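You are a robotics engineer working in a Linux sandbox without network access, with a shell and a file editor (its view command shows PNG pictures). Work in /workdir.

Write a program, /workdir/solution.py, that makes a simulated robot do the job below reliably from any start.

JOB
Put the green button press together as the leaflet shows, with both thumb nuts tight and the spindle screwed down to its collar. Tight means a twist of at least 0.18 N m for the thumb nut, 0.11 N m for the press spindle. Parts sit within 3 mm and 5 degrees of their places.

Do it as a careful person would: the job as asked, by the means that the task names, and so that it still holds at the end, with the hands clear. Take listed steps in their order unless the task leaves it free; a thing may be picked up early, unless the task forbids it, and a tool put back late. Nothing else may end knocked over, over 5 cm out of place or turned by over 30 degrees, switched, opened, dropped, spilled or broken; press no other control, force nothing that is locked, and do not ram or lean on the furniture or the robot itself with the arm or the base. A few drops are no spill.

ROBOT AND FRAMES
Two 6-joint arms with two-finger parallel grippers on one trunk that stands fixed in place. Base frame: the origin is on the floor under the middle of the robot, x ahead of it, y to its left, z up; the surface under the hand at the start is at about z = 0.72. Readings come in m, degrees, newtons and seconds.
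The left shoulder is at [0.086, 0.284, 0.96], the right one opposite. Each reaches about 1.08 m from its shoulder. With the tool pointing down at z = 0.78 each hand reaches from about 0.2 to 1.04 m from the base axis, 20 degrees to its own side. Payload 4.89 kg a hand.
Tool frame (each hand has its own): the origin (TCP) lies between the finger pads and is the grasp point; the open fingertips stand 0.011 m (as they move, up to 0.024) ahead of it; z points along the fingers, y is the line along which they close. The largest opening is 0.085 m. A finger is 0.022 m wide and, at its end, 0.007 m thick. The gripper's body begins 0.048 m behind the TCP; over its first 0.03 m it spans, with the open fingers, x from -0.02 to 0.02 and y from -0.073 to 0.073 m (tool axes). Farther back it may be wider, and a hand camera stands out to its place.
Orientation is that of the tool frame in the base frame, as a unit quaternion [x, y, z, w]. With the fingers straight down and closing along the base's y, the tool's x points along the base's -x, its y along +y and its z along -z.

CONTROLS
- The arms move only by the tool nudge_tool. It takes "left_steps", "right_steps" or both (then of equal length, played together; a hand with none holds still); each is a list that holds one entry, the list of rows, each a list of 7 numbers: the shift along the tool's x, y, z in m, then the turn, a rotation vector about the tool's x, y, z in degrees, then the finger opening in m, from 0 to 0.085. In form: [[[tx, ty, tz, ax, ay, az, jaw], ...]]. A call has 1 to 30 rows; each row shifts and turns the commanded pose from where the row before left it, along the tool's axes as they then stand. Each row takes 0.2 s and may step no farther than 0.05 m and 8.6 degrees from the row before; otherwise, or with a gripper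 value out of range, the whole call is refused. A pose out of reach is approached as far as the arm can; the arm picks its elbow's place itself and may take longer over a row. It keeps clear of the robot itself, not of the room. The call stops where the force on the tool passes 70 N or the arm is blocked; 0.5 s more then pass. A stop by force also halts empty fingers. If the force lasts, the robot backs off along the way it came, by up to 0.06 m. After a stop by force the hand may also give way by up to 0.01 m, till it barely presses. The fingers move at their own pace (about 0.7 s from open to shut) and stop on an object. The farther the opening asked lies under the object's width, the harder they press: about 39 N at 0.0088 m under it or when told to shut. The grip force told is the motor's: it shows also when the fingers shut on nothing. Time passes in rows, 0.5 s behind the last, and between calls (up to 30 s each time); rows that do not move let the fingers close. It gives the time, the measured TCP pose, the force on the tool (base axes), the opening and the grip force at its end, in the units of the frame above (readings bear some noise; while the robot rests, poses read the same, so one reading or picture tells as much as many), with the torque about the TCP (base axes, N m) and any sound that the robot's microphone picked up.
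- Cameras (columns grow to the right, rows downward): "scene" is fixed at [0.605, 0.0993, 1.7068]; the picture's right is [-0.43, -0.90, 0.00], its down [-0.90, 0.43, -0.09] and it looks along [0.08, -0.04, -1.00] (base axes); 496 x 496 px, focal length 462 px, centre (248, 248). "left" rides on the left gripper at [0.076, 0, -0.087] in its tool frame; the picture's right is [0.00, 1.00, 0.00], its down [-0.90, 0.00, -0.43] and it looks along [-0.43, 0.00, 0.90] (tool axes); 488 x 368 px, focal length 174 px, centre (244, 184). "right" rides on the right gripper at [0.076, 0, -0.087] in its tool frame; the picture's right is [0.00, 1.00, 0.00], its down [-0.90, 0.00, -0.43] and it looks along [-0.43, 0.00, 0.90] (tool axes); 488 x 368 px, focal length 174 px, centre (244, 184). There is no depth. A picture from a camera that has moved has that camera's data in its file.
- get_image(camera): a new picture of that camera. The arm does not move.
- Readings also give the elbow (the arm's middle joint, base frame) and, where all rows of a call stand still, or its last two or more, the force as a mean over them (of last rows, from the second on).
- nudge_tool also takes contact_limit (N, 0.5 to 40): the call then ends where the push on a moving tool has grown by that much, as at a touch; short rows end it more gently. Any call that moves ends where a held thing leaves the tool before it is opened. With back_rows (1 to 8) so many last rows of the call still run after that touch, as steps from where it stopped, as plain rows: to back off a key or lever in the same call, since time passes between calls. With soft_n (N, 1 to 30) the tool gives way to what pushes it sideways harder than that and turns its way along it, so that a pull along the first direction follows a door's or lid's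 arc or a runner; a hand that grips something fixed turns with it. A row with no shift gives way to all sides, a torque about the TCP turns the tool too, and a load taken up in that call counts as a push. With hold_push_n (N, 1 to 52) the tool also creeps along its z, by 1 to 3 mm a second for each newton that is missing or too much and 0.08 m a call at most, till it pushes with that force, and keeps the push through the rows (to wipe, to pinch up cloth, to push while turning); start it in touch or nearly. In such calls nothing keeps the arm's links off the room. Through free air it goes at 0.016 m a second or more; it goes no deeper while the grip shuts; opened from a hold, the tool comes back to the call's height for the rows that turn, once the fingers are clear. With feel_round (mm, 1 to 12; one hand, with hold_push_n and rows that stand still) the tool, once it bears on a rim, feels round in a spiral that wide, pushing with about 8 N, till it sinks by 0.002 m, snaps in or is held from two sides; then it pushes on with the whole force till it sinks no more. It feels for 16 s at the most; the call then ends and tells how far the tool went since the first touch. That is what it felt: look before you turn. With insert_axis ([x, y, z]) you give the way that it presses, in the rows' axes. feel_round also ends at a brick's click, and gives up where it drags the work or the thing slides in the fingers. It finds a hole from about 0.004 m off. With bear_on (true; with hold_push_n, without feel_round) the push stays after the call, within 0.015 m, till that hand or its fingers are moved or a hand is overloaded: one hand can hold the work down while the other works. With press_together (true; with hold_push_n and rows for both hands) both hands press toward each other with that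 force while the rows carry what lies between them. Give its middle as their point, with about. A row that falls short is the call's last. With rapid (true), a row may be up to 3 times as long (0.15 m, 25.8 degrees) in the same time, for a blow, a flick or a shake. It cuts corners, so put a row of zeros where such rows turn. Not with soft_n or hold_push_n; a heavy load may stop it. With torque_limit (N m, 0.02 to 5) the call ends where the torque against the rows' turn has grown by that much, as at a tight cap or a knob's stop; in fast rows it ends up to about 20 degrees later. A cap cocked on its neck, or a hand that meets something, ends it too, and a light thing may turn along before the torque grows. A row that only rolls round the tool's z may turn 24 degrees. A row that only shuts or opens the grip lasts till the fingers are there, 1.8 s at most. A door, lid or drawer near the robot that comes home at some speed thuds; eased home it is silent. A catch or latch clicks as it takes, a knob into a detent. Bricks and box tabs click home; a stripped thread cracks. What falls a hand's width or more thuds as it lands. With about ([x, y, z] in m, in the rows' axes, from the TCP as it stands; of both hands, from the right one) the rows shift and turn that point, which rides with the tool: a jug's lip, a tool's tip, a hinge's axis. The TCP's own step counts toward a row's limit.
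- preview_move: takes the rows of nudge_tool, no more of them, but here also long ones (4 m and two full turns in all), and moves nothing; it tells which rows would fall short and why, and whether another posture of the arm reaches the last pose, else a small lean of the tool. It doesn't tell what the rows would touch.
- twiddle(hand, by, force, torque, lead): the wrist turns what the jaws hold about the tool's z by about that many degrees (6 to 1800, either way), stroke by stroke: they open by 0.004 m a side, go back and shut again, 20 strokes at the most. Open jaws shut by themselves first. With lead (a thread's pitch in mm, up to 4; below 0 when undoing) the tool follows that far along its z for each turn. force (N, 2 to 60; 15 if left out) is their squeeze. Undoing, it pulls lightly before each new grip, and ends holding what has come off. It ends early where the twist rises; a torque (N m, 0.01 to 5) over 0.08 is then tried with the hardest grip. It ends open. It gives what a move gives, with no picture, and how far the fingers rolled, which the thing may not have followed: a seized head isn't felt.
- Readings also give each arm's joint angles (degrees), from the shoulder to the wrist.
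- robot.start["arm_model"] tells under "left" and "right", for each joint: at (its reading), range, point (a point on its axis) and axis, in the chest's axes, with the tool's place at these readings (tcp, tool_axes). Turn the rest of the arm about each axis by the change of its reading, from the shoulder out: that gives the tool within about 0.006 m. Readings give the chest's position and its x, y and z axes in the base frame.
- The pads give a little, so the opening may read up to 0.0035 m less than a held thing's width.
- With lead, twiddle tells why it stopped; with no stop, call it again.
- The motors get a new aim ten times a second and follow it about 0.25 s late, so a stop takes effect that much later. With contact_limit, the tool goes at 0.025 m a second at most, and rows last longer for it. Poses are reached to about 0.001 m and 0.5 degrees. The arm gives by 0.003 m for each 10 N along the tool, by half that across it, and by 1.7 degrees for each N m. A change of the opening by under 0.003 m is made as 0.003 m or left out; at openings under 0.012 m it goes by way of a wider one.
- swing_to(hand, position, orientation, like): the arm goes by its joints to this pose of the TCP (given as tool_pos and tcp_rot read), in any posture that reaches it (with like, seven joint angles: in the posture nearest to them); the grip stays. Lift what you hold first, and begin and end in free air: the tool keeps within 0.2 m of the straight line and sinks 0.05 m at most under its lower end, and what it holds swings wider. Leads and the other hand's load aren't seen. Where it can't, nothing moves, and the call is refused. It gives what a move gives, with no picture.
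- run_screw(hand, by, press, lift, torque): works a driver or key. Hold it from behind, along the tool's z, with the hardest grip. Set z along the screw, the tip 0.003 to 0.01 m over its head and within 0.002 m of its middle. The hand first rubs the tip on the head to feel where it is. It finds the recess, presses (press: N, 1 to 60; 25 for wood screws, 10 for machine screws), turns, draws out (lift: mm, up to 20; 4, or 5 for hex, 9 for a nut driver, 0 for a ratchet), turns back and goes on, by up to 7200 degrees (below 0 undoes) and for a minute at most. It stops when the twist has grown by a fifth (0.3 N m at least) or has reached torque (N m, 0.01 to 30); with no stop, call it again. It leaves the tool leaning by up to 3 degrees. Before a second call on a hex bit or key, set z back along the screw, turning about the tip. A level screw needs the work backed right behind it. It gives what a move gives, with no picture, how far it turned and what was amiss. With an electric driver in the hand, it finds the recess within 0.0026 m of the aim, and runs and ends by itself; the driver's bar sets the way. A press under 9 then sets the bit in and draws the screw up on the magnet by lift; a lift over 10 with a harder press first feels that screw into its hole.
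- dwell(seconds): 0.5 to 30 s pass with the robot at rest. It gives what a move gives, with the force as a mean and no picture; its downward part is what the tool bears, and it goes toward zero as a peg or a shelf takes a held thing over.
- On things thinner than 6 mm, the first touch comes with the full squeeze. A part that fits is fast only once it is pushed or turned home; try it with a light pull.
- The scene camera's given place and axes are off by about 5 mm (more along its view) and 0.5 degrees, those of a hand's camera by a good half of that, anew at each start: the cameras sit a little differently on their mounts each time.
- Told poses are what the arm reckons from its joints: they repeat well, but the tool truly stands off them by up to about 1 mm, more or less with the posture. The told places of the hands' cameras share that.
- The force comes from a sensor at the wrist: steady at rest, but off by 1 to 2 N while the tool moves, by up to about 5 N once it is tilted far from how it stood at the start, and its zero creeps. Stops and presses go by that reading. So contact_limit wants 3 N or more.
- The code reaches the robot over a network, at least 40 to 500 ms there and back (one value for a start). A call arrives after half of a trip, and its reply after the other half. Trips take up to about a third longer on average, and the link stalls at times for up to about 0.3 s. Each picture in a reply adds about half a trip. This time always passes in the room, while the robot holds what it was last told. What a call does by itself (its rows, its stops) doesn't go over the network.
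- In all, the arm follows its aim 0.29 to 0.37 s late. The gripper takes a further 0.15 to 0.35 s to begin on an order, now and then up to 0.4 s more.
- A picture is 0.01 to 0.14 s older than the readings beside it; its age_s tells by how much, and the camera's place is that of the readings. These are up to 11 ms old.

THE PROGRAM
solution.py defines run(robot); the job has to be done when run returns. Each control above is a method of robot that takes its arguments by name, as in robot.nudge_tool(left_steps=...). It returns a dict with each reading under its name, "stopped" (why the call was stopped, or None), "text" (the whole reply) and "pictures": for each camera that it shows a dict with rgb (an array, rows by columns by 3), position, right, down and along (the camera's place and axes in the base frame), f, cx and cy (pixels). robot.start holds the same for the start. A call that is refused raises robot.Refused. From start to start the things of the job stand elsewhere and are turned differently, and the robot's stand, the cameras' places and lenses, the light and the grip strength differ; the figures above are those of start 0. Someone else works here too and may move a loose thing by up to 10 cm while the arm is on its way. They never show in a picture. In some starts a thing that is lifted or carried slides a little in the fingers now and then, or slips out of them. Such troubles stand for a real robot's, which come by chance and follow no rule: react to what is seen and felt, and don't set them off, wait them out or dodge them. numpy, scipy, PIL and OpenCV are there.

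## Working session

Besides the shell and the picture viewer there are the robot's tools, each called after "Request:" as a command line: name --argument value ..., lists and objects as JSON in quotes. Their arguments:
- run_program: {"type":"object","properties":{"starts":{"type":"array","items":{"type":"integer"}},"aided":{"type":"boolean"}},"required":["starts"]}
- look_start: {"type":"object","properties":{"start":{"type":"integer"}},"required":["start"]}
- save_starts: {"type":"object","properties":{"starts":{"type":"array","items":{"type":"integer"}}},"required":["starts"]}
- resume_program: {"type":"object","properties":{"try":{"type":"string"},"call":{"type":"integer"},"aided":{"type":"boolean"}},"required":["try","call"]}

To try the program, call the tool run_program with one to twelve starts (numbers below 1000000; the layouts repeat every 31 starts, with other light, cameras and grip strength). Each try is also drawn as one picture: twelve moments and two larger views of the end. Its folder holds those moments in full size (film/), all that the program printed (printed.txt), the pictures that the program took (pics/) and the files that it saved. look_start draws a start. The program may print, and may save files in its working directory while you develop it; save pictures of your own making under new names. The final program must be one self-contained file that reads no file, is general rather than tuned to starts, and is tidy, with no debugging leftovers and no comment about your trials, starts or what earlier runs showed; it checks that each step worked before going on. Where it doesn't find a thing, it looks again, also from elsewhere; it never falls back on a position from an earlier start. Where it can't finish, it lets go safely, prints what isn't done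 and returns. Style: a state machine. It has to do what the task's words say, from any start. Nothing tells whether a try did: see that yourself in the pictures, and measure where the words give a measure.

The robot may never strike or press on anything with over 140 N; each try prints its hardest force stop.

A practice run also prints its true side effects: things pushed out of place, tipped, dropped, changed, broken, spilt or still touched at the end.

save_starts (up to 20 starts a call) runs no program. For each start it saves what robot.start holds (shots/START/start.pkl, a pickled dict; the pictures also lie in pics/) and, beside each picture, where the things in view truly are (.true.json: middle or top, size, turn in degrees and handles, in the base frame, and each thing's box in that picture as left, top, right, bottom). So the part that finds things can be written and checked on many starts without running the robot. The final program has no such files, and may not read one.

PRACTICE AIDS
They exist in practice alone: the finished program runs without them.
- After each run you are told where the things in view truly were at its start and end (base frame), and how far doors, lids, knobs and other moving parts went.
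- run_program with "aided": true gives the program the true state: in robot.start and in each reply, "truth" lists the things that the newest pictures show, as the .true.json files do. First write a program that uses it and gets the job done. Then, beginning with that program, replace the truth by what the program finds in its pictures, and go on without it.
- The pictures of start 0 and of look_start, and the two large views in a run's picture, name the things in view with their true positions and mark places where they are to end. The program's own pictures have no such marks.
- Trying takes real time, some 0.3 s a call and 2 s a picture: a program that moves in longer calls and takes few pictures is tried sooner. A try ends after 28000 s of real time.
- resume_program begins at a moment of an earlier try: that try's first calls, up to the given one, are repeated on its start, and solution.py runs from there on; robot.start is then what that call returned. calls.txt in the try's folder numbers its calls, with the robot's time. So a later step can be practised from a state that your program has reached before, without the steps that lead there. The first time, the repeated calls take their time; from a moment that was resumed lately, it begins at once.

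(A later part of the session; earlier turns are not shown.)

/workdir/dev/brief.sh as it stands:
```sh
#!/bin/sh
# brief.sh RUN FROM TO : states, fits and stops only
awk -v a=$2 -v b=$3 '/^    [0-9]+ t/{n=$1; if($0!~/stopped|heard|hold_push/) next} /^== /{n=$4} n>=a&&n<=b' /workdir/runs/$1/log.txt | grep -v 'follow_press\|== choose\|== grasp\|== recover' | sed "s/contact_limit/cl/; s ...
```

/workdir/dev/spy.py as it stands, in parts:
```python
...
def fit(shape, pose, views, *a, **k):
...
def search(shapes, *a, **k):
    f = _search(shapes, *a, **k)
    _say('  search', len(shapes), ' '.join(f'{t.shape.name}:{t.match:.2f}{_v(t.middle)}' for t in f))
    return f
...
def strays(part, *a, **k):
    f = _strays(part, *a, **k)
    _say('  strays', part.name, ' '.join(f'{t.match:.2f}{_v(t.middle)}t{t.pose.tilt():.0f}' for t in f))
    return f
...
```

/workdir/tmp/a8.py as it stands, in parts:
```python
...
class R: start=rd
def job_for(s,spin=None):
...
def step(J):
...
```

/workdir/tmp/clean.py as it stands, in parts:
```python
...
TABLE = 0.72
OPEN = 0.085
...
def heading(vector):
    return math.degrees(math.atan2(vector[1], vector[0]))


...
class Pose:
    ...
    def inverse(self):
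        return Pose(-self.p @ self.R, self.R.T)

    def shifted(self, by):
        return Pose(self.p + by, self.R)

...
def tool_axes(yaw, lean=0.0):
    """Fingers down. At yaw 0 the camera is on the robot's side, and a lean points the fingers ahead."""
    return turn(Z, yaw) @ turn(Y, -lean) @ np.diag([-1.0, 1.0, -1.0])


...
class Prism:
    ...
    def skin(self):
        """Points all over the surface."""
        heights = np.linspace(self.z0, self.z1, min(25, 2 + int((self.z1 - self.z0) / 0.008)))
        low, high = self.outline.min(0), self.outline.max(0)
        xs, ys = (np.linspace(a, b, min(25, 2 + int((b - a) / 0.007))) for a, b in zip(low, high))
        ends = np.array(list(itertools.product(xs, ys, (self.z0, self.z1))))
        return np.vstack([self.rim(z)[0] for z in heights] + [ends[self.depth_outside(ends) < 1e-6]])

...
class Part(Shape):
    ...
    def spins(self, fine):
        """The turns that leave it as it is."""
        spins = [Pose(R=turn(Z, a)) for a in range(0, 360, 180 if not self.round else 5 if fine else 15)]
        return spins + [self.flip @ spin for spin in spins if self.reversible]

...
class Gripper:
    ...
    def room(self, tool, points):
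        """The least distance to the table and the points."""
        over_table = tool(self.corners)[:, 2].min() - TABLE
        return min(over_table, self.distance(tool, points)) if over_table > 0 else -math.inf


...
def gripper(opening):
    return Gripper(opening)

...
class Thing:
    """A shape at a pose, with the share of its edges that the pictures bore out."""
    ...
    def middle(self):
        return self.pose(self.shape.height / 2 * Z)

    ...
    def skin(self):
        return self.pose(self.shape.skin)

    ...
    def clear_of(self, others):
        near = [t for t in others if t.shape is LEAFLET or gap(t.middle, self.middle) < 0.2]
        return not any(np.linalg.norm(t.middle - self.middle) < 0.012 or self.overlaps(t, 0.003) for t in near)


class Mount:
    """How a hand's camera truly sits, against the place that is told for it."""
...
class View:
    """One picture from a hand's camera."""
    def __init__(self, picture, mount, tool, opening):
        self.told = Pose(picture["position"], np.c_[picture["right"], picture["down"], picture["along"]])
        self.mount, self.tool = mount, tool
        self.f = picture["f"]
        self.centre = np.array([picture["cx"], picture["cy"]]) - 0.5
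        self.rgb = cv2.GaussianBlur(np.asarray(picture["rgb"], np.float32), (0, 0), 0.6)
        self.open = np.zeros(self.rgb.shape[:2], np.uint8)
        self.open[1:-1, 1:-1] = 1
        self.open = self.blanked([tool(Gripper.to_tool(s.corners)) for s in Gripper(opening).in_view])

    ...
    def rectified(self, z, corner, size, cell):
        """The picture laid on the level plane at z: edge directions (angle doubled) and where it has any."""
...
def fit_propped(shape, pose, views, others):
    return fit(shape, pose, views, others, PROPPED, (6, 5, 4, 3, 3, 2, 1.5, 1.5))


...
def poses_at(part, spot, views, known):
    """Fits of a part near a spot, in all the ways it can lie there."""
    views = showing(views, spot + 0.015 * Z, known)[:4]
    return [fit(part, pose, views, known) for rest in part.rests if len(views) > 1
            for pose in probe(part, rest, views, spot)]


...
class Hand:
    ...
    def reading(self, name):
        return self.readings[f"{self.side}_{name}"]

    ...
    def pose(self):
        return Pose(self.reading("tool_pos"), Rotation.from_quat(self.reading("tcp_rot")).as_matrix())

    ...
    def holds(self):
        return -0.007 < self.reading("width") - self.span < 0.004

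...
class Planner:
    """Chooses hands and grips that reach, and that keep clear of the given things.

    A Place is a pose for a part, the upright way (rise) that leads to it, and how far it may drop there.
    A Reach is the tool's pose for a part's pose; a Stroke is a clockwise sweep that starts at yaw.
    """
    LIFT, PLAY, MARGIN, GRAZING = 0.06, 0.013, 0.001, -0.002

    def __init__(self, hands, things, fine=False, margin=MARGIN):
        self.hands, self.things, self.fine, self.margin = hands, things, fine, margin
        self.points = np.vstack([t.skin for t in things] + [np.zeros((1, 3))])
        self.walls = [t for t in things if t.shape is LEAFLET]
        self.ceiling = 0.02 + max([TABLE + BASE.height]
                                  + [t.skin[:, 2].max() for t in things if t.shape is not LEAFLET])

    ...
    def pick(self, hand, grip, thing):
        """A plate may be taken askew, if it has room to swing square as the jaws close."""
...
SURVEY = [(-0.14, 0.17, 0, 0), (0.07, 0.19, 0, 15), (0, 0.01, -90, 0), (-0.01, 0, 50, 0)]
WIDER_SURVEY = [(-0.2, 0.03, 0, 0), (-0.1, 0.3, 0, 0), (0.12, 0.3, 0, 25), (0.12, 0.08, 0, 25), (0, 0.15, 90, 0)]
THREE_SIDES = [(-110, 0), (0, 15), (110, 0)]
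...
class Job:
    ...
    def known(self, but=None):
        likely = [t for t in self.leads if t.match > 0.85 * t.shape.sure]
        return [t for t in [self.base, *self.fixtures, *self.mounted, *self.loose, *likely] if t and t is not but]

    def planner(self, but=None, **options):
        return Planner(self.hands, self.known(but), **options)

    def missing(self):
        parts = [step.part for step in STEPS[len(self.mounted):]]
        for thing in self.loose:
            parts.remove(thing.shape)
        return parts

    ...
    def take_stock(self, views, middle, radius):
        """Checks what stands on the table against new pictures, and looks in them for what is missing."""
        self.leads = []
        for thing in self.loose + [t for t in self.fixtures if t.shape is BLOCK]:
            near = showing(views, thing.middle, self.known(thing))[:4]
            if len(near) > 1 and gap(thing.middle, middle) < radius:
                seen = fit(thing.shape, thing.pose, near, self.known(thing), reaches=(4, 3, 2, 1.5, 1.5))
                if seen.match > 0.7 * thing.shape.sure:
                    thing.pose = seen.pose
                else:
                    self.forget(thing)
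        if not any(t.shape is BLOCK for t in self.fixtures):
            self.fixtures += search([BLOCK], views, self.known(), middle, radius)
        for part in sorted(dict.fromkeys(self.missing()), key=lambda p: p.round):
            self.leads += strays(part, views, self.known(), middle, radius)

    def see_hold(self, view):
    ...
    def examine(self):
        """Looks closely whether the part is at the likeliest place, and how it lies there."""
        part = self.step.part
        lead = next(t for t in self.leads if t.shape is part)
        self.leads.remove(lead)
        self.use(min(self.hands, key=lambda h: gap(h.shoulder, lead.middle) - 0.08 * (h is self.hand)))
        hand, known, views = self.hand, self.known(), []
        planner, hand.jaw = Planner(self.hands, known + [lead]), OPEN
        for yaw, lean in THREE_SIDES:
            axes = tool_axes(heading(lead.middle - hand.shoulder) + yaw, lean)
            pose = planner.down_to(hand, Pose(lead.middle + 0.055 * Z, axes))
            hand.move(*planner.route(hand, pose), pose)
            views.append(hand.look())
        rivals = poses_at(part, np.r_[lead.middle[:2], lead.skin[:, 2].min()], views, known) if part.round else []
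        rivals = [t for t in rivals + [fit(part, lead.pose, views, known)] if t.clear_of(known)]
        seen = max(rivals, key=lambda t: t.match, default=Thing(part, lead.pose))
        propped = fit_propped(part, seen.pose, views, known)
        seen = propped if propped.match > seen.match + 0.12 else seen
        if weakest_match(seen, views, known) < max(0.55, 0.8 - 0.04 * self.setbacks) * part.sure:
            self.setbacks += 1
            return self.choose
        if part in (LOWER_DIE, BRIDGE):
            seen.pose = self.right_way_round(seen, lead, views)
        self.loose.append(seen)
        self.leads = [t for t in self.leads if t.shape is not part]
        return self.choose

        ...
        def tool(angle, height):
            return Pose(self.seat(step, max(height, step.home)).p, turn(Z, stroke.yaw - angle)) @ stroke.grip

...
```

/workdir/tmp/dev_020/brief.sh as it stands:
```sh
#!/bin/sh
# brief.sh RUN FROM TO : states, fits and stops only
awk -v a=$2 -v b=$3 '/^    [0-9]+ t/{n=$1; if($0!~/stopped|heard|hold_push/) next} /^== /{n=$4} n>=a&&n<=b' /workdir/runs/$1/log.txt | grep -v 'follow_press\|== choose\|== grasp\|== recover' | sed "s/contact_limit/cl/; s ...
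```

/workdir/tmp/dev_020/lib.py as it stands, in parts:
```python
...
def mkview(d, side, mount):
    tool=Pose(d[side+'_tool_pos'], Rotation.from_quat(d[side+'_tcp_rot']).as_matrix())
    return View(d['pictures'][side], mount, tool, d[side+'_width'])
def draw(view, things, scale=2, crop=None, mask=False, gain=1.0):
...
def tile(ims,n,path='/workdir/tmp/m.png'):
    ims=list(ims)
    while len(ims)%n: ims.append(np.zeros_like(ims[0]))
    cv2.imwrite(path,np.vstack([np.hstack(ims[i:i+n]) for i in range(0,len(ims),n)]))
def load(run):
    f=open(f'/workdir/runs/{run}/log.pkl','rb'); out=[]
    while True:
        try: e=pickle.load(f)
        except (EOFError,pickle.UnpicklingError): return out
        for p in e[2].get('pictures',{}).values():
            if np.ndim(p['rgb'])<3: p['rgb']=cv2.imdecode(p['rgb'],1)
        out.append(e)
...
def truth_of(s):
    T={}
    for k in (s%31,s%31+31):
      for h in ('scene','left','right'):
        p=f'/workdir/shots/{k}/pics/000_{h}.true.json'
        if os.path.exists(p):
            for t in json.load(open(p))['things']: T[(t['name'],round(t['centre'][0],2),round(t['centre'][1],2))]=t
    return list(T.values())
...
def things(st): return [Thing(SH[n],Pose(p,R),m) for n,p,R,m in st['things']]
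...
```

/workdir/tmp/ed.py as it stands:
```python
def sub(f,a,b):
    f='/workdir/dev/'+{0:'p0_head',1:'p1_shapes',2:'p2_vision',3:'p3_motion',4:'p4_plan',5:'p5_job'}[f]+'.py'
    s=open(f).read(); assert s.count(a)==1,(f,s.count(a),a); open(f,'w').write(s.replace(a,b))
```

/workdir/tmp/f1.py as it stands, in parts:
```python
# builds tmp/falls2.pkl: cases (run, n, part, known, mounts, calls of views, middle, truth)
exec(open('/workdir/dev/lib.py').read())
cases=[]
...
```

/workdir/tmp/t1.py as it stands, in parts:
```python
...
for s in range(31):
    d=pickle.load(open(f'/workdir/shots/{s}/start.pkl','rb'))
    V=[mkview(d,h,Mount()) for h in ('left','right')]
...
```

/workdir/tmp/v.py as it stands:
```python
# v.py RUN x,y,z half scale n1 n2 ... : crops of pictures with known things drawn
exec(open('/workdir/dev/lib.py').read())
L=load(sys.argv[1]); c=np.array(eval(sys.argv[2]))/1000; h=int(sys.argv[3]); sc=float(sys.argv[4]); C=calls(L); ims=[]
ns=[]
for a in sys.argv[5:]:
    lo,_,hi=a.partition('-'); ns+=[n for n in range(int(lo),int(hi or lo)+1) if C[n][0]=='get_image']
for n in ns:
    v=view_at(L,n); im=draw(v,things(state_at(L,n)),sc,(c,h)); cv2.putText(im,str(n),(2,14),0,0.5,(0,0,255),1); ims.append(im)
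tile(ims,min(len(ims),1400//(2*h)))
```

View /workdir/tmp/m.png

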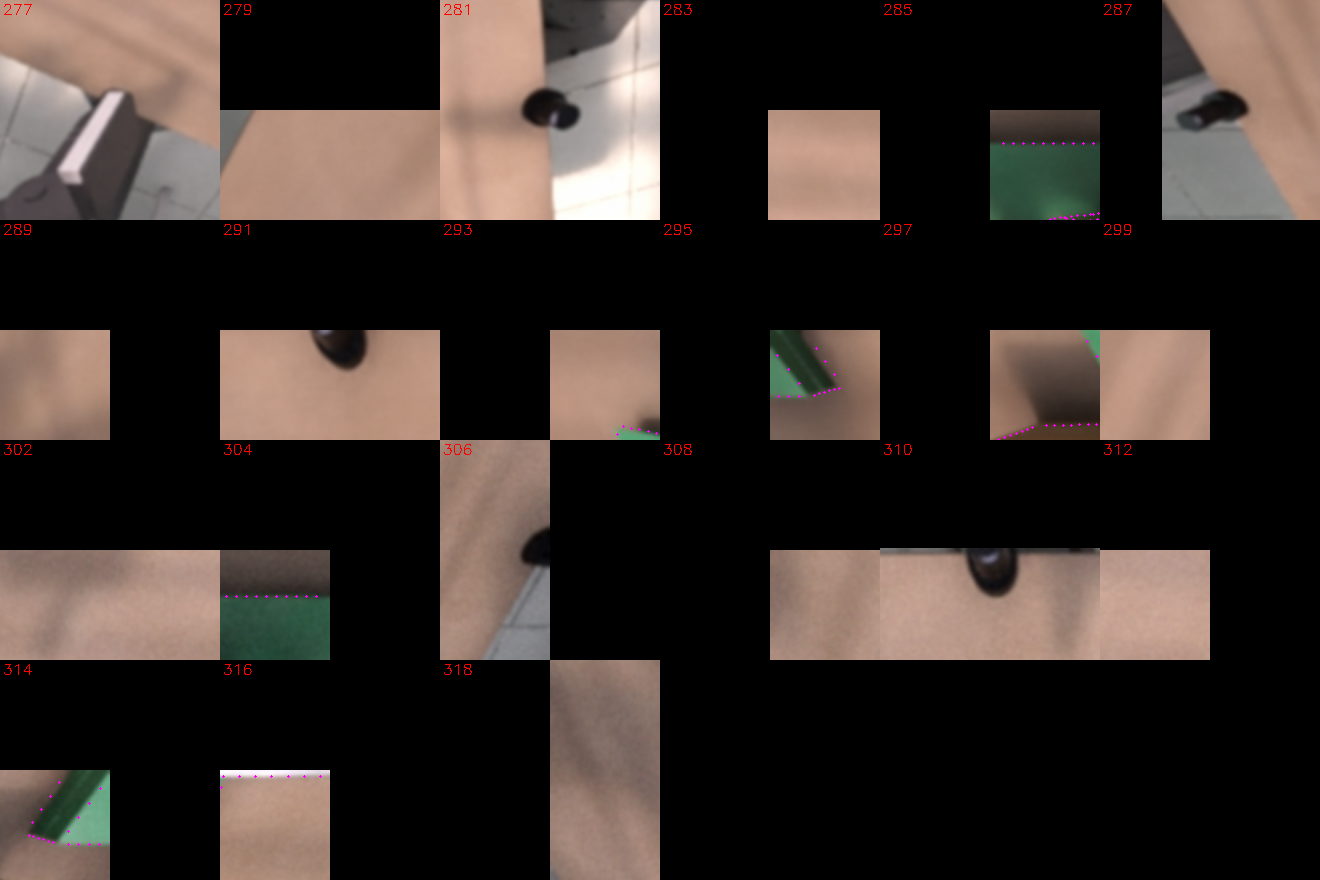

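```bash
cd /workdir; python3 - <<'E'
exec(open('/workdir/dev/lib.py').read())
ims=[]
for s in (0,8,10,28,13,20):
    d=pickle.load(open(f'shots/{s}/start.pkl','rb')); p=d['pictures']['scene']
    cam=Pose(p['position'],np.c_[p['right'],p['down'],p['along']])
    cell=0.004; corner=np.array([0.2,-0.9])
    plane=np.c_[cell*Y,cell*X,np.r_[corner,0.72]-cam.p]
    lens=np.array([[p['f'],0,p['cx']],[0,p['f'],p['cy']],[0,0,1]])
    im=cv2.warpPerspective(np.asarray(p['rgb'])[:,:,::-1].copy(),lens@cam.R.T@plane,(450,300),flags=cv2.INTER_LINEAR|cv2.WARP_INVERSE_MAP)
    for x in (0.4,0.6,0.8,1.0,1.2): cv2.line(im,(0,int((x-.2)/cell)),(450,int((x-.2)/cell)),(255,255,0),1)
    for y in (-.6,-.3,0,.3,.6): cv2.line(im,(int((y+.9)/cell),0),(int((y+.9)/cell),300),(255,255,0),1)
    im=im[::-1,::-1].copy(); cv2.putText(im,str(s),(2,14),0,0.5,(0,0,255),1); ims.append(im)
tile(ims,3)
for s in range(31):
    b=[t for t in truth_of(s) if 'base' in t['name']][0]; print(s,b['centre'][:2],b.get('turn',b.get('yaw')),end='; ')
print(b)
E
```

```text
0 [0.785, 0.075] -90.0; 1 [0.735, 0.025] -90.0; 2 [0.735, -0.075] -90.0; 3 [0.835, -0.025] -90.0; 4 [0.785, 0.025] -90.0; 5 [0.785, -0.025] -90.0; 6 [0.785, -0.025] -90.0; 7 [0.785, 0.125] -90.0; 8 [0.785, 0.042] -45.0; Traceback (most recent call last):
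  File "<stdin>", line 15, in <module>
IndexError: list index out of range
```

View /workdir/tmp/m.png

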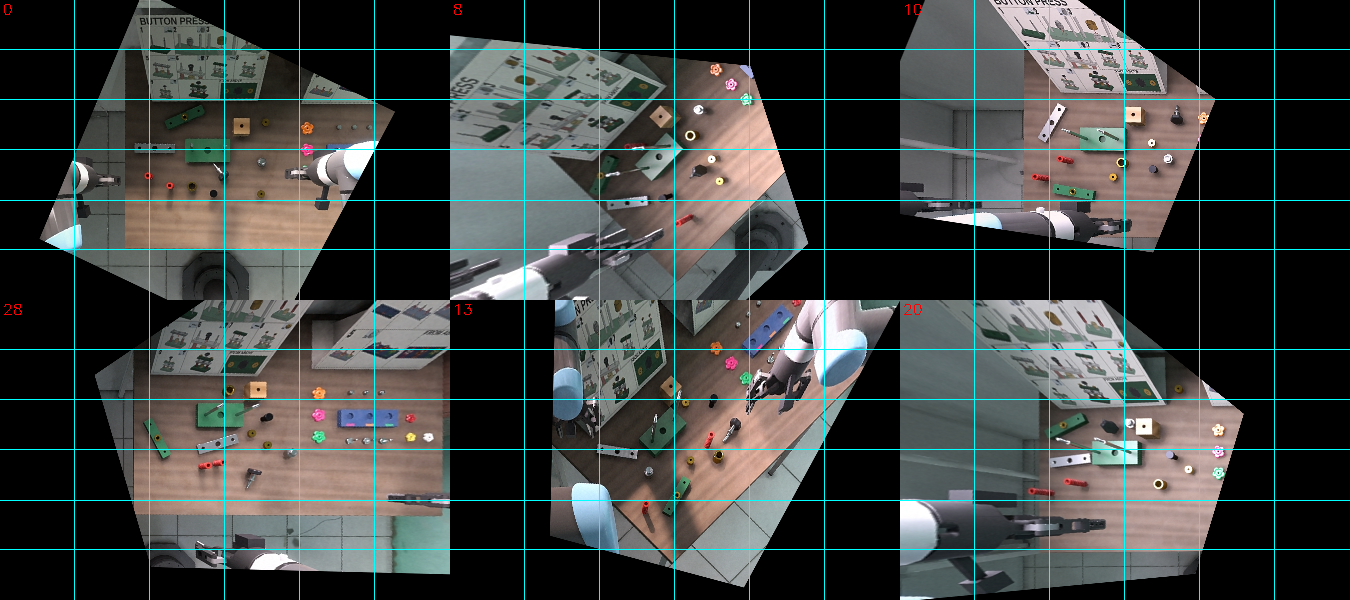

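```bash
cd /workdir; cat > tmp/c1.py <<'E'
exec(open('/workdir/dev/lib.py').read())
d=pickle.load(open('shots/0/start.pkl','rb')); p=d['pictures']['left']
tool0=Pose(d['left_tool_pos'],Rotation.from_quat(d['left_tcp_rot']).as_matrix())
cam=tool0.inverse()@Pose(p['position'],np.c_[p['right'],p['down'],p['along']])
def cover(spots):
    tot=0
    for sign in (1,-1):
        for a,s,yaw,lean in spots:
            t=Pose((a,sign*s,TABLE+0.19),tool_axes(sign*yaw,lean)); c=t@cam
            v=View(dict(p,position=c.p,right=c.R[:,0],down=c.R[:,1],along=c.R[:,2]),Mount(),t,OPEN)
            tot=tot+v.rectified(TABLE+0.016,np.array([-0.42,-0.54]),(17,28),0.04)[2] if 0 else tot+v.rectified(TABLE+0.016,np.array([-0.40,-0.52]),(128,208),0.005)[2][4::8,4::8]
    return tot.T[::-1,::-1].astype(int)
def show(spots):
    for k,r in enumerate(cover(spots)): print(f'{0.22-0.04*k:5.2f} '+' '.join(f'{v:x}' for v in r))
if __name__=='__main__':
    show(SURVEY+WIDER_SURVEY); print()
    show(SURVEY+[(-0.24,0.03,-100,0),(-0.24,0.06,100,0),(-0.3,0.25,0,0),(-0.1,0.3,0,0),(0.12,0.3,0,25),(0.12,0.08,0,25),(0,0.15,90,0)])
E
python3 tmp/c1.py
```

```text
 0.22 1 2 2 2 3 4 4 5 7 9 9 9 9 9 9 9 9 7 5 4 4 3 2 2 2 1
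 0.18 2 2 3 4 4 4 6 8 8 8 a 9 9 9 9 a 8 8 8 6 4 4 4 3 2 2
 0.14 2 2 4 4 4 5 7 9 9 a a b a a b a a 9 9 7 5 4 4 4 2 2
 0.10 2 2 4 4 5 6 9 9 a b b b 9 9 b b b a 9 9 6 5 4 4 2 2
 0.06 2 2 3 4 4 6 9 9 8 b d d d d d d b 8 9 9 6 4 4 3 2 2
 0.02 2 2 3 3 3 3 5 6 6 9 b c b b c b 9 6 6 5 3 3 3 3 2 2
-0.02 2 2 4 4 4 3 5 5 7 a a b c c b a a 7 5 5 3 4 4 4 2 2
-0.06 2 2 3 4 4 5 6 6 7 8 9 b b b b 9 8 6 6 6 5 4 4 3 2 2
-0.10 2 2 3 4 5 5 7 7 7 9 9 b b b b 9 9 7 7 7 5 5 4 3 2 2
-0.14 2 2 4 3 4 5 6 6 7 8 9 a b b a 9 8 7 6 6 5 4 3 4 2 2
-0.18 2 2 2 3 4 5 6 6 6 8 9 a a a a 9 8 6 6 6 5 4 3 2 2 2
-0.22 1 2 2 2 3 6 6 6 6 9 9 9 a a 9 9 9 6 6 6 6 3 3 2 2 1
-0.26 1 2 2 2 3 5 6 6 6 8 9 9 8 8 9 9 8 6 6 6 5 3 2 2 2 1
-0.30 0 0 1 1 1 3 4 4 4 6 7 8 6 6 8 7 6 4 4 4 3 1 1 1 0 0
-0.34 0 0 0 0 0 2 2 3 3 4 3 3 4 4 3 3 4 3 3 2 2 0 0 0 0 0
-0.38 0 0 0 0 0 0 0 1 0 0 0 1 0 1 1 0 0 1 1 0 0 0 0 0 0 0

 0.22 1 2 2 2 3 4 4 5 7 9 9 9 9 9 9 9 9 7 5 4 4 3 2 2 2 1
 0.18 2 2 3 4 4 4 6 8 8 8 a 9 9 9 9 a 8 8 8 6 4 4 4 3 2 2
 0.14 2 2 4 4 4 5 7 9 9 a a b a a b a a 9 9 7 5 4 4 4 2 2
 0.10 2 2 4 4 5 6 9 a b d d c a a c d d b a 9 6 5 4 4 2 2
 0.06 2 2 3 4 4 6 a a a c e e f f e e c a a a 6 4 4 3 2 2
 0.02 2 2 3 3 3 3 6 7 8 b c e d d e c b 8 7 6 3 3 3 3 2 2
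-0.02 2 2 4 5 5 4 7 7 9 d d d e e d d d 9 7 7 4 5 5 4 2 2
-0.06 2 2 3 4 4 4 5 6 8 c b d d d d b c 7 6 5 4 4 4 3 2 2
-0.10 2 2 3 3 4 4 6 6 8 b b d d d d b b 8 6 6 4 4 3 3 2 2
-0.14 3 2 3 2 4 4 6 5 7 8 9 d f f d 9 8 7 5 6 4 4 2 3 2 3
-0.18 3 3 3 2 4 5 7 7 8 9 c e e e e c 9 8 7 7 5 4 2 3 3 3
-0.22 2 3 3 3 4 6 7 7 8 b d d e e d d b 8 7 7 6 4 3 3 3 2
-0.26 2 3 3 3 4 6 7 7 8 a d d c c d d a 8 7 7 6 4 3 3 3 2
-0.30 1 1 2 2 3 4 4 5 6 8 b c a a c b 8 6 5 4 4 3 2 2 1 1
-0.34 1 1 1 1 1 3 3 4 5 6 6 7 8 8 7 6 6 5 4 3 3 1 1 1 1 1
-0.38 1 1 1 1 1 2 2 5 3 3 4 6 6 7 6 4 3 4 5 2 2 1 1 1 1 1
```

```bash
cd /workdir; python3 - <<'E'
__name__='x'
exec(open('tmp/c1.py').read())
show(SURVEY+[(-0.26,0.02,-90,0),(-0.26,0.05,90,0),(-0.28,0.25,-60,0),(-0.1,0.3,0,0),(0.12,0.3,0,25),(0.12,0.08,0,25),(0,0.15,90,0)])
E
python3 - <<'E'
# width read minus span at each grasp
import re,glob,collections
out=collections.defaultdict(list)
for f in glob.glob('/workdir/runs/02[012]_*/log.txt'):
    L=open(f).read().split('\n'); w=None
    for i,l in enumerate(L):
        m=re.match(r'== approach call \d+ step (\d+) .* w(\d+) lean',l)
        if m: step,w=int(m[1]),int(m[2])
        if l.startswith('== carry') or l.startswith('== set_down'):
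            k=re.search(r' w([\d.]+)',L[i-2])
            if k and w: out[(step,w)].append(float(k[1])-w)
import numpy as np
for k in sorted(out): print(k,len(out[k]),np.round(np.percentile(out[k],[0,10,50,90,100]),1))
E
```

```text
 0.22 1 2 2 2 3 4 4 5 7 9 9 9 9 9 9 9 9 7 5 4 4 3 2 2 2 1
 0.18 2 2 3 4 4 4 6 8 8 8 a 9 9 9 9 a 8 8 8 6 4 4 4 3 2 2
 0.14 2 2 4 4 4 5 7 9 9 a a b a a b a a 9 9 7 5 4 4 4 2 2
 0.10 2 2 4 4 5 6 9 9 b c d d b b d d c b 9 9 6 5 4 4 2 2
 0.06 2 2 3 5 5 7 a a 9 c d e e f e d c 9 a a 7 5 5 3 2 2
 0.02 2 2 4 4 4 4 6 6 7 b c e d d e c b 7 6 6 4 4 4 4 2 2
-0.02 2 3 5 5 5 4 6 5 9 c d d e e d d c 9 5 6 4 5 5 5 3 2
-0.06 2 3 4 4 4 4 5 4 8 a d e d d e d a 7 4 5 4 4 4 4 3 2
-0.10 3 3 4 4 5 4 6 5 7 b c e e e e c b 7 5 6 4 5 4 4 3 3
-0.14 3 3 4 3 4 5 7 5 8 8 b d e e d b 8 8 5 7 5 4 3 4 3 3
-0.18 3 3 3 3 4 5 7 7 8 a c d e e d c a 8 7 7 5 4 3 3 3 3
-0.22 1 3 3 3 4 6 7 7 8 b c c e e c c b 8 7 7 6 4 3 3 3 1
-0.26 1 2 3 3 4 6 7 7 8 a c d c c d c a 8 7 7 6 4 3 3 2 1
-0.30 0 0 2 2 3 4 5 5 6 8 a a 8 8 a a 8 6 5 5 4 3 2 2 0 0
-0.34 0 0 0 1 2 3 4 4 5 6 5 5 6 6 5 5 6 5 4 4 3 2 1 0 0 0
-0.38 0 0 0 1 2 2 3 3 3 2 4 6 4 5 6 4 2 4 3 3 2 2 1 0 0 0
(0, 34) 62 [-0.5 -0.5 -0.3  0.1  4. ]
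(1, 38) 30 [-1.3 -1.1 -0.5  0.1  0.4]
(2, 24) 30 [-1.  -0.8 -0.2  0.1  0.2]
(3, 24) 40 [-1.  -0.8 -0.4  0.   0.1]
(4, 36) 28 [-0.2 -0.1  0.   0.1  0.1]
(5, 30) 40 [-0.5 -0.5 -0.3  0.   0.1]
(6, 36) 31 [-0.2 -0.1  0.   0.1  0.1]
(7, 30) 25 [-0.9 -0.9 -0.4  0.1  0.1]
(8, 30) 35 [-2.4 -0.9 -0.5  0.   0.1]
(9, 22) 2 [-0.1 -0.1  0.   0.1  0.1]
(9, 47) 26 [-1.9 -1.5 -0.6 -0.2  0.7]
```

```bash
cd /workdir; cat tmp/r1.py; dev/brief.sh 022_start183 0 120 200 | grep -v take_stock | head -50; grep -n "step 1 " runs/021_start152/log.txt | head
```

```text
exec(open('/workdir/dev/lib.py').read())
L=load('020_start28'); st=[d for a,b,d in L if a=='state' and b=='approach'][1]
T=things(st); print([(t.shape.name,(t.middle*1000).round(),round(heading(t.pose.R[:,0]))) for t in T])
class R: start=calls(L)[0][2]
J=Job.__new__(Job); hands=[Hand(None,R.start,s) for s in('left','right')]
ring=[t for t in T if t.shape is RING][0]; oth=[t for t in T if t is not ring]
P=Planner(hands,oth,True); res=[]
for h in hands:
  for lean in list(range(-64,-28,2))+list(range(30,66,2)):
    for low in (4,11,14):
      g=RING.grip(.038,low/1000,lean)
      for az in range(0,360,2):
        tool=Pose(ring.pose.p,turn(Z,az))@g
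        s,roll=h.posture(tool); s2=h.posture(tool.shifted(.06*Z))[0]
        if min(s,s2)<0.001 or roll>169: continue
        body=gripper(0.048)
        rooms=[(min(body.room(tool.shifted(k*.06*Z),t.skin) for k in (0,.5,1)),t.shape.name) for t in oth if gap(t.middle,ring.middle)<.3]
        res.append((round(min(rooms)[0]*1000,1),min(rooms)[1],h.side,lean,low,az,round(min(s,s2)*1000,1),round(roll)))
for side in('left','right'):
  for sg in (1,-1):
    for r in sorted([r for r in res if r[2]==side and r[3]*sg>0],reverse=True)[:5]: print(r)
== find_base 0 step 0
search 1 press base:0.68(935 24 787)
search 2 leaflet:0.64(1104 83 720)
== survey 4 step 0
fit[survey] press base m0.77 at(934 24 787) d(-0 0 -0) r(-0 0 0)
search 2 leaflet:0.67(1098 82 720)
search 11 ram plate:0.82(824 28 726) die ring:0.81(1031 -10 730) spindle block:0.81(1024 -105 740) press bridge:0.78(845 265 730) upper die:0.78(924 -153 736) die spring:0.72(737 87 746) die spring:0.
== approach 22 step 0 tilt 0 direct True w34 lean 40/40 cost 3.2
fit[approach] lower die m0.66 at(791 -247 736) d(1 0 0) r(0 0 -0)
== carry 28 step 0
fit[see_hold] lower die m0.60 at(6 0 19) d(0 0 -2) r(0 -0 -0)
== insert 32 step 0
36 t95 r 2 {'cl': 4} p(926 23 769) F(2 2 0) w33 row 2 touch
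== check 38 step 0
fit[check] lower die m0.63 at(934 23 748) d(-0 -0 0) r(-0 0 -0)
fit[check] lower die m0.54 at(933 22 752) d(-2 -1 -0) r(-0 0 0)
== examine 42 step 1
fit[examine] die ring m0.87 at(1031 -10 730) d(0 0 0) r(0 -0 0)
fit[propped] die ring m0.89 at(1031 -10 731) d(-0 -0 0) r(0 -0 0)
== examine 48 step 1
fit[examine] die ring m0.87 at(1031 -10 730) d(0 0 0) r(0 -0 0)
fit[propped] die ring m0.89 at(1031 -10 731) d(-0 -0 0) r(0 -0 0)
== examine 55 step 1
fit[examine] die ring m0.86 at(1031 -10 730) d(-0 -0 0) r(0 -0 0)
fit[propped] die ring m0.89 at(1031 -10 731) d(-0 -0 0) r(0 -0 -0)
== give_up 62 step 1
49:== approach call 43 step 1 tilt 0 direct True w38 lean 40/40 cost 5.9
87:== approach call 70 step 1 tilt 0 direct True w38 lean 44/44 cost 8.0
```

```bash
cd /workdir; sed -i "s/020_start28'); st=\[d for a,b,d in L if a=='state' and b=='approach'\]\[1\]/022_start183'); st=state_at(L,42)/" tmp/r1.py; sed -i "s/^T=things(st)/T=things([d for a,b,d in L if a=='state' and b=='choose'][1])/" tmp/r1.py; time python3 tmp/r1.py; sed -n 49,90p runs/021_start152/log.txt | cut -c1-150; python3 tmp/v.py 022_start183 1000,-10,750 230 2 42-48
```

```text
[('press base', array([935.,  24., 788.]), 90), ('leaflet', array([1099.,   83.,  720.]), -1), ('spindle block', array([1024., -106.,  740.]), 0), ('lower die', array([935.,  24., 749.]), 90), ('ram plate', array([824.,  29., 726.]), 107), ('die ring', array([1032.,  -10.,  731.]), 0), ('press bridge', array([846., 266., 730.]), 28), ('upper die', array([ 924., -153.,  737.]), 0), ('die spring', array([737.,  88., 746.]), 0), ('die spring', array([749.,  32., 746.]), 0), ('thumb nut', array([ 821., -166.,  727.]), 0), ('thumb nut', array([ 866., -104.,  728.]), 0), ('press spindle', array([688., -97., 736.]), 167)]
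(np.float64(-0.7), 'press base', 'left', 42, 14, 346, 1.4, 3)
(np.float64(-2.0), 'press base', 'left', 42, 14, 344, 2.5, 1)
(np.float64(-2.1), 'press base', 'left', 42, 14, 330, 4.6, 12)
(np.float64(-2.4), 'press base', 'left', 44, 11, 348, 2.9, 4)
(np.float64(-2.7), 'press base', 'left', 42, 11, 346, 1.1, 3)
(np.float64(-2.1), 'press base', 'left', -42, 14, 150, 4.6, 168)
(np.float64(-3.5), 'press base', 'left', -42, 11, 150, 4.3, 168)
(np.float64(-4.8), 'press base', 'left', -42, 14, 148, 4.1, 167)
(np.float64(-6.2), 'press base', 'left', -42, 11, 148, 3.8, 167)
(np.float64(-6.2), 'press base', 'left', -44, 14, 150, 7.9, 169)
(np.float64(-0.0), 'spindle block', 'right', 40, 11, 42, 2.9, 24)
(np.float64(-0.0), 'press base', 'right', 42, 14, 42, 6.8, 24)
(np.float64(-0.1), 'spindle block', 'right', 40, 11, 44, 1.4, 26)
(np.float64(-0.3), 'press base', 'right', 40, 14, 42, 3.2, 24)
(np.float64(-1.0), 'press base', 'right', 42, 14, 44, 5.2, 26)
(np.float64(-0.0), 'spindle block', 'right', -40, 11, 222, 2.9, 156)
(np.float64(-0.0), 'press base', 'right', -42, 14, 222, 6.8, 156)
(np.float64(-0.1), 'spindle block', 'right', -40, 11, 224, 1.4, 154)
(np.float64(-0.3), 'press base', 'right', -40, 14, 222, 3.2, 156)
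(np.float64(-1.0), 'press base', 'right', -42, 14, 224, 5.2, 154)
== approach call 43 step 1 tilt 0 direct True w38 lean 40/40 cost 5.9
    44 t120 r 15  p(1024.5 -16.6 815.8) F(-0.6 0.6 1.6) M[-0.16, 0.07, -0.04] w84.8 
  fit[approach] die ring m0.81 at(1032.6 -10.1 730.8) d(0.5 1.1 0.0) r(0.0 -0.0 0.0)
== grasp call 45 step 1
    46 t122 r 3  p(1025.7 -16.2 816.3) F(-0.6 0.5 1.2) M[-0.15, 0.04, -0.04] w51.2 
    47 t125 r 7 {'contact_limit': 8} p(1024.7 -15.5 756.4) F(0.1 0.5 1.6) M[-0.17, 0.14, 0.0] w50.8 
    48 t128 r 1  p(1024.7 -15.6 756.3) F(-0.4 0.5 2.1) M[-0.18, 0.13, -0.03] w37.6 
    49 t130 r 4  p(1025.1 -15.5 816.2) F(0.0 0.4 0.5) M[-0.15, 0.13, -0.01] w37.6 
    50 t132 r 10  p(973.3 3.7 913.1) F(-0.4 0.4 -0.3) M[-0.1, 0.06, -0.02] w37.6 
** injected drop die ring in carry
    51 t135 r 4  p(973.4 3.7 913.3) F(-0.5 1.0 0.3) M[-0.14, -0.01, -0.07] w58.0  heard: thud
== recover call 51 step 1
    52 t136 r 1  p(973.4 3.7 913.3) F(-0.6 0.8 0.4) M[-0.13, -0.02, -0.06] w65.9 
    53 t138 r 4  p(973.5 3.6 973.2) F(-1.1 0.6 0.3) M[-0.09, -0.07, -0.07] w65.9 
== check call 53 step 1
    54 t140 r 5  p(992.6 -18.3 901.5) F(-0.8 1.0 1.0) M[-0.18, 0.02, -0.07] w84.8 
    56 t143 r 5  p(934.7 24.4 901.6) F(-0.5 0.3 1.1) M[-0.1, 0.07, -0.01] w84.8 
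  fit[follow_press] press base m0.72 at(935.5 24.5 787.7) d(0.2 0.4 -0.0) r(0.0 0.0 0.1)
== look_near call 57 step 1
    58 t150 r 24  p(859.3 -13.6 900.3) F(-0.2 0.3 -0.5) M[-0.03, -0.02, -0.01] w84.8 
    60 t155 r 21  p(919.9 17.2 902.3) F(-0.5 -0.6 -0.1) M[0.05, -0.07, 0.04] w84.8 
    62 t161 r 21  p(859.0 -13.1 900.2) F(-0.2 0.4 -0.1) M[-0.07, -0.02, -0.01] w84.8 
  fit[take_stock] ram plate m0.76 at(824.8 28.7 726.0) d(-0.1 0.4 -0.0) r(-0.0 0.0 -0.0)
  fit[take_stock] upper die m0.78 at(924.5 -152.8 736.7) d(-0.1 0.5 -0.0) r(0.0 0.0 -0.0)
  fit[take_stock] thumb nut m0.69 at(866.3 -103.2 727.5) d(-0.0 0.6 -0.0) r(0.0 0.0 0.0)
  fit[take_stock] thumb nut m0.66 at(820.9 -165.0 727.5) d(-0.3 0.3 -0.0) r(0.0 -0.0 -0.0)
  fit[take_stock] die spring m0.57 at(737.5 87.9 746.0) d(-0.2 0.9 -0.0) r(0.0 0.0 0.0)
  fit[take_stock] die spring m0.57 at(749.1 32.5 746.0) d(-0.3 0.9 -0.0) r(0.0 -0.0 0.0)
  strays die ring 0.86(1040.4 -10.2 730.8)t0 0.47(948.0 -53.1 761.0)t90
== choose call 63 step 1
== examine call 63 step 1
    64 t179 r 30  p(885.0 -66.5 899.7) F(-0.1 -0.6 -0.4) M[0.07, -0.01, -0.01] w84.8 
    65 t181 r 7  p(888.4 -73.2 869.7) F(-0.8 -0.1 -0.7) M[0.01, -0.12, 0.0] w84.8 
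    67 t187 r 22  p(947.6 -48.6 871.8) F(-0.2 0.1 0.1) M[-0.06, -0.02, 0.02] w84.8 
    69 t193 r 22  p(888.6 -73.3 889.9) F(-0.1 0.1 -0.1) M[-0.03, -0.01, 0.01] w84.8 
  fit[examine] die ring m0.86 at(1040.4 -10.1 730.8) d(0.1 0.1 -0.0) r(0.0 -0.0 0.0)
  fit[propped] die ring m0.87 at(1040.8 -10.0 730.5) d(0.4 0.2 -0.3) r(0.6 -1.8 -0.0)
== choose call 70 step 1
== approach call 70 step 1 tilt 0 direct True w38 lean 44/44 cost 8.0
    71 t207 r 24  p(1033.2 -16.8 815.2) F(-0.1 0.8 1.6) M[-0.2, 0.14, -0.03] w54.0 
  fit[approach] die ring m0.79 at(1041.1 -9.5 730.8) d(0.7 0.7 0.0) r(0.0 -0.0 0.0)
== grasp call 72 step 1
real	0m6.746s
user	0m6.832s
sys	0m0.080s
```

View /workdir/tmp/m.png

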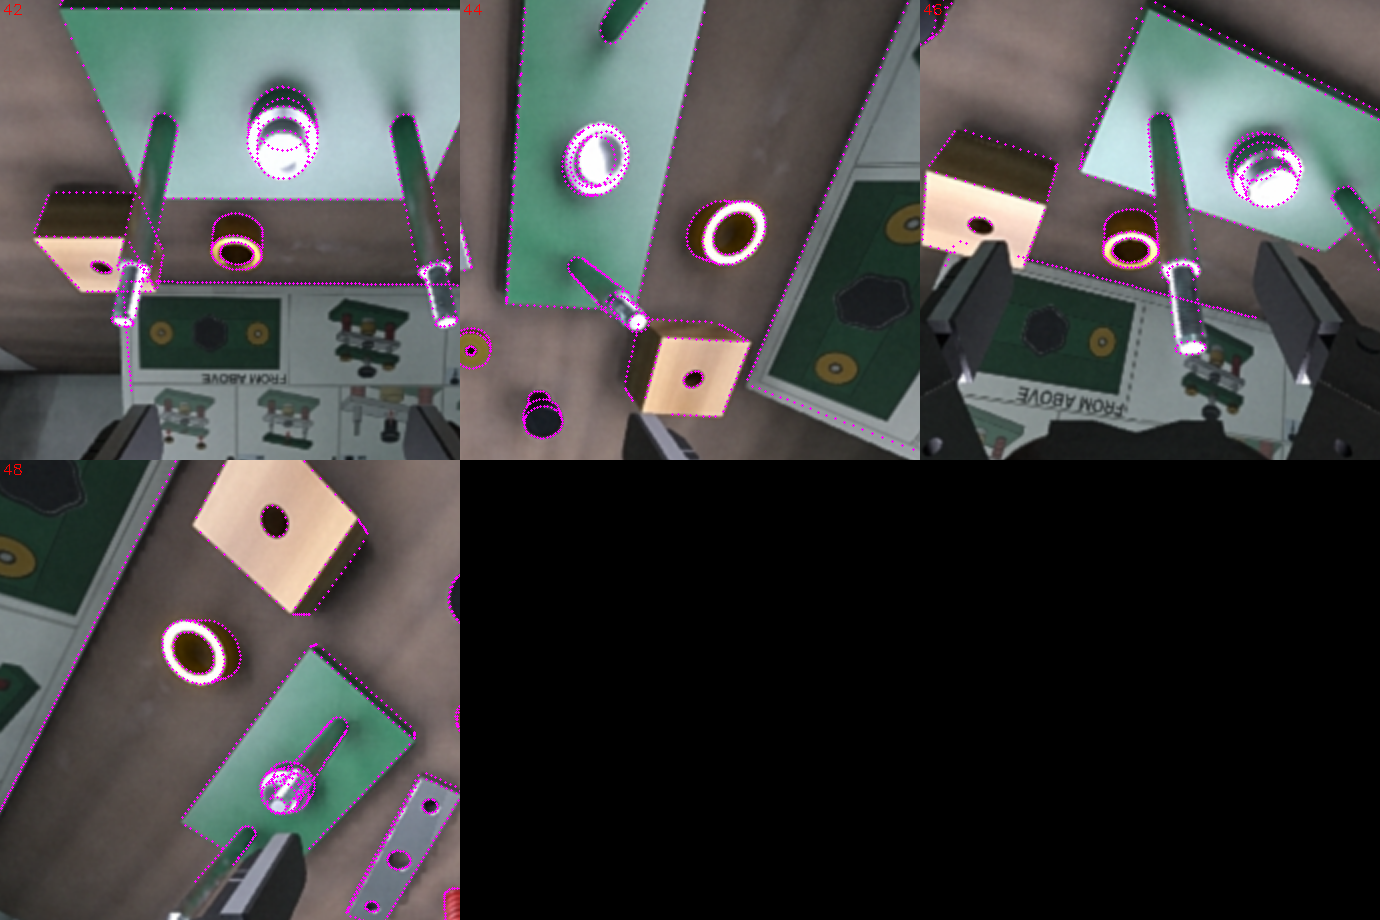

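```bash
cd /workdir; cat tmp/ed.py; python3 - <<'E'
exec(open('/workdir/tmp/ed.py').read())
sub(1,"180 if not self.round else 5 if fine else 15","180 if not self.round else 3 if fine else 15")
sub(4,"0.06, 0.013, 0.001, -0.002","0.06, 0.013, 0.001, -0.003")
sub(3,'return -0.007 < self.reading("width") - self.span < 0.004','return -0.007 < self.reading("width") - self.span < 0.0025')
sub(5,"WIDER_SURVEY = [(-0.2, 0.03, 0, 0), (-0.1, 0.3, 0, 0), (0.12, 0.3, 0, 25), (0.12, 0.08, 0, 25), (0, 0.15, 90, 0)]",
"""WIDER_SURVEY = [(-0.26, 0.05, 90, 0), (-0.26, 0.02, -90, 0), (-0.28, 0.25, -60, 0), (-0.1, 0.3, 0, 0),
                (0.12, 0.3, 0, 25), (0.12, 0.08, 0, 25), (0, 0.15, 90, 0)]""")
sub(5,'''        for part in sorted(dict.fromkeys(self.missing()), key=lambda p: p.round):
            self.leads += strays(part, views, self.known(), middle, radius)
''','''        found = {part: strays(part, views, self.known(), middle, radius) for part in dict.fromkeys(self.missing())}
        for part in sorted(found, key=lambda p: -max([t.match for t in found[p]], default=0)):
            self.leads += strays(part, views, self.known(), middle, radius) if self.leads else found[part]
''')
sub(5,'''        rivals = poses_at(part, np.r_[lead.middle[:2], lead.skin[:, 2].min()], views, known) if part.round else []
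        rivals = [t for t in rivals + [fit(part, lead.pose, views, known)] if t.clear_of(known)]
        seen = max(rivals, key=lambda t: t.match, default=Thing(part, lead.pose))
        propped = fit_propped(part, seen.pose, views, known)
''','''        spot, rivals = np.r_[lead.middle[:2], lead.skin[:, 2].min()], [fit(part, lead.pose, views, known)]
        for other in dict.fromkeys(self.missing()):
            rivals += poses_at(other, spot, views, known) if part.round and other.round else []
        seen = max((t for t in rivals if t.clear_of(known)), key=lambda t: t.match, default=Thing(part, lead.pose))
        part = seen.shape
        propped = fit_propped(part, seen.pose, views, known)
''')
E
cat tmp/a8.py
```

```text
def sub(f,a,b):
    f='/workdir/dev/'+{0:'p0_head',1:'p1_shapes',2:'p2_vision',3:'p3_motion',4:'p4_plan',5:'p5_job'}[f]+'.py'
    s=open(f).read(); assert s.count(a)==1,(f,s.count(a),a); open(f,'w').write(s.replace(a,b))
exec(open('/workdir/dev/lib.py').read())
rd=pickle.load(open('/workdir/shots/0/start.pkl','rb'))
class R: start=rd
def job_for(s,spin=None):
    J=Job(R); T=truth_of(s); things=[]
    for t in T:
        if t['name'] in SH and not any(q.shape.name==t['name'] and gap(q.middle,t['centre'])<0.015 for q in things):
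            sh=SH[t['name']]; yaw=spin if sh is SPINDLE else t['yaw']
            things.append(Thing(sh,Pose((*t['centre'][:2],TABLE),turn(Z,yaw))@sh.rests[0]))
    if not any(t.shape is BASE for t in things):
        things.append(Thing(BASE,Pose({9:(.835,-.075,.72),20:(.785,.025,.72),21:(.835,.025,.72),28:(.935,.025,.72)}.get(s,(.8,0,.72)),turn(Z,90))))
    J.base=b=[t for t in things if t.shape is BASE][0]
    J.bench=F=Pose(b.pose.p,turn(Z,wrap(heading(b.pose.R[:,1]),180)))
    J.fixtures=[Thing(LEAFLET,F@Pose((0.16 if s==28 else 0.195,0.02,0))@LEAFLET.rests[0])]+[t for t in things if t.shape is BLOCK]
    J.loose=[t for t in things if t.shape not in (BASE,BLOCK)]
    return J
tl=lambda r:round(r.tool.tilt(-Z))
def step(J):
    out=''
    for k in range(5):
        st=J.choose()
        if st.__name__=='choose': return out+'FAIL'
        if st.__name__=='seek': return 'none'
        tr=J.plan; out+=f"{tr.hand.side[0]}{tl(tr.pick)}/{tl(tr.put)}:{tr.cost:.1f}"+('' if tr.grip.width==J.thing.shape.width else f'w{tr.grip.width*1000:.0f}')
        J.thing.pose=tr.put.part
        if J.direct: return out
        out+='>'
    return out+'LOOP'
def advance(J):
    p=J.step.part; c=[t for t in J.loose if t.shape is p]
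    if c: J.forget(J.thing if J.thing in c else c[0])
    J.mounted.append(Thing(p,J.seat(J.step,J.step.home)))
if __name__=='__main__':
  for a in sys.argv[1:]:
    s,_,spin=a.partition(':'); J=job_for(int(s),float(spin or 0)); out=[]; t0=time.time()
    for k in range(10):
        out.append(step(J) if not spin or k==9 else ''); advance(J)
    print(a,*out,round(time.time()-t0),flush=True)
```

```bash
cd /workdir; cat > tmp/r2.py <<'E'
__name__='x'
exec(open('/workdir/tmp/a8.py').read())
L=load('022_start183'); st=[d for a,b,d in L if a=='state' and b=='choose'][1]
rng=np.random.default_rng(0)
for k in range(6):
    T=things(st); J=job_for(28)
    for t in T: t.pose=t.pose.shifted(np.r_[rng.normal(0,0.001,2),0]*(k>0))
    J.base=T[0]; J.fixtures=T[1:3]; J.mounted=[T[3]]; J.loose=T[4:]
    t0=time.time(); print(step(J), J.plan and (round(heading(J.plan.pick.tool.R[:,2])), round(1000*gripper(0.051).room(J.plan.pick.tool,J.planner(J.thing).points),1)), round(time.time()-t0))
E
python3 tmp/r2.py; for r in 170 157 171; do echo "--- $r"; cat runs/022_start$r/printed.txt; done
```

```text
--- 170
Setback: the lower die slipped out of the fingers.
Setback: the lower die slipped out of the fingers.
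Setback: the ram plate slipped out of the fingers.
Setback: the thumb nut does not go in.
Setback: the thumb nut slipped out of the fingers.
Setback: the thumb nut is not home yet.
Setback: the press spindle slipped out of the fingers.
Setback: the press spindle is missing.
The press is put together.
--- 157
Setback: the lower die slipped out of the fingers.
Setback: the die spring slipped out of the fingers.
Setback: the ram plate slipped out of the fingers.
Setback: the thumb nut slipped out of the fingers.
Setback: the jaws missed the thumb nut.
Setback: the thumb nut is missing.
The press is put together.
--- 171
Setback: the die ring is not where it was.
Setback: the die spring slipped out of the fingers.
Setback: the press spindle slipped out of the fingers.
Setback: something is in the way of the press spindle.
The press is put together.Traceback (most recent call last):
  File "/workdir/tmp/r2.py", line 6, in <module>
    T=things(st); J=job_for(28)
                    ~~~~~~~^^^^
  File "<string>", line 9, in job_for
  File "/workdir/dev/p0_head.py", line 22, in turn
    return cv2.Rodrigues(math.radians(degrees) * np.asarray(axis, float))[0]
                         ~~~~~~~~~~~~^^^^^^^^^
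TypeError: must be real number, not NoneType
```

```bash
cd /workdir; sed -i 's/job_for(28)/job_for(28,0.0)/' tmp/r2.py; python3 tmp/r2.py
```

```text
Setback: no hand can take the die ring where it lies.
FAIL None 4
r40/40:5.8 (42, np.float64(-1.2)) 5
r40/40:5.9 (39, np.float64(-2.6)) 4
r40/40:5.7 (42, np.float64(-0.3)) 4
Setback: no hand can take the die ring where it lies.
FAIL None 4
r44/44:6.2 (42, np.float64(-2.2)) 4
```

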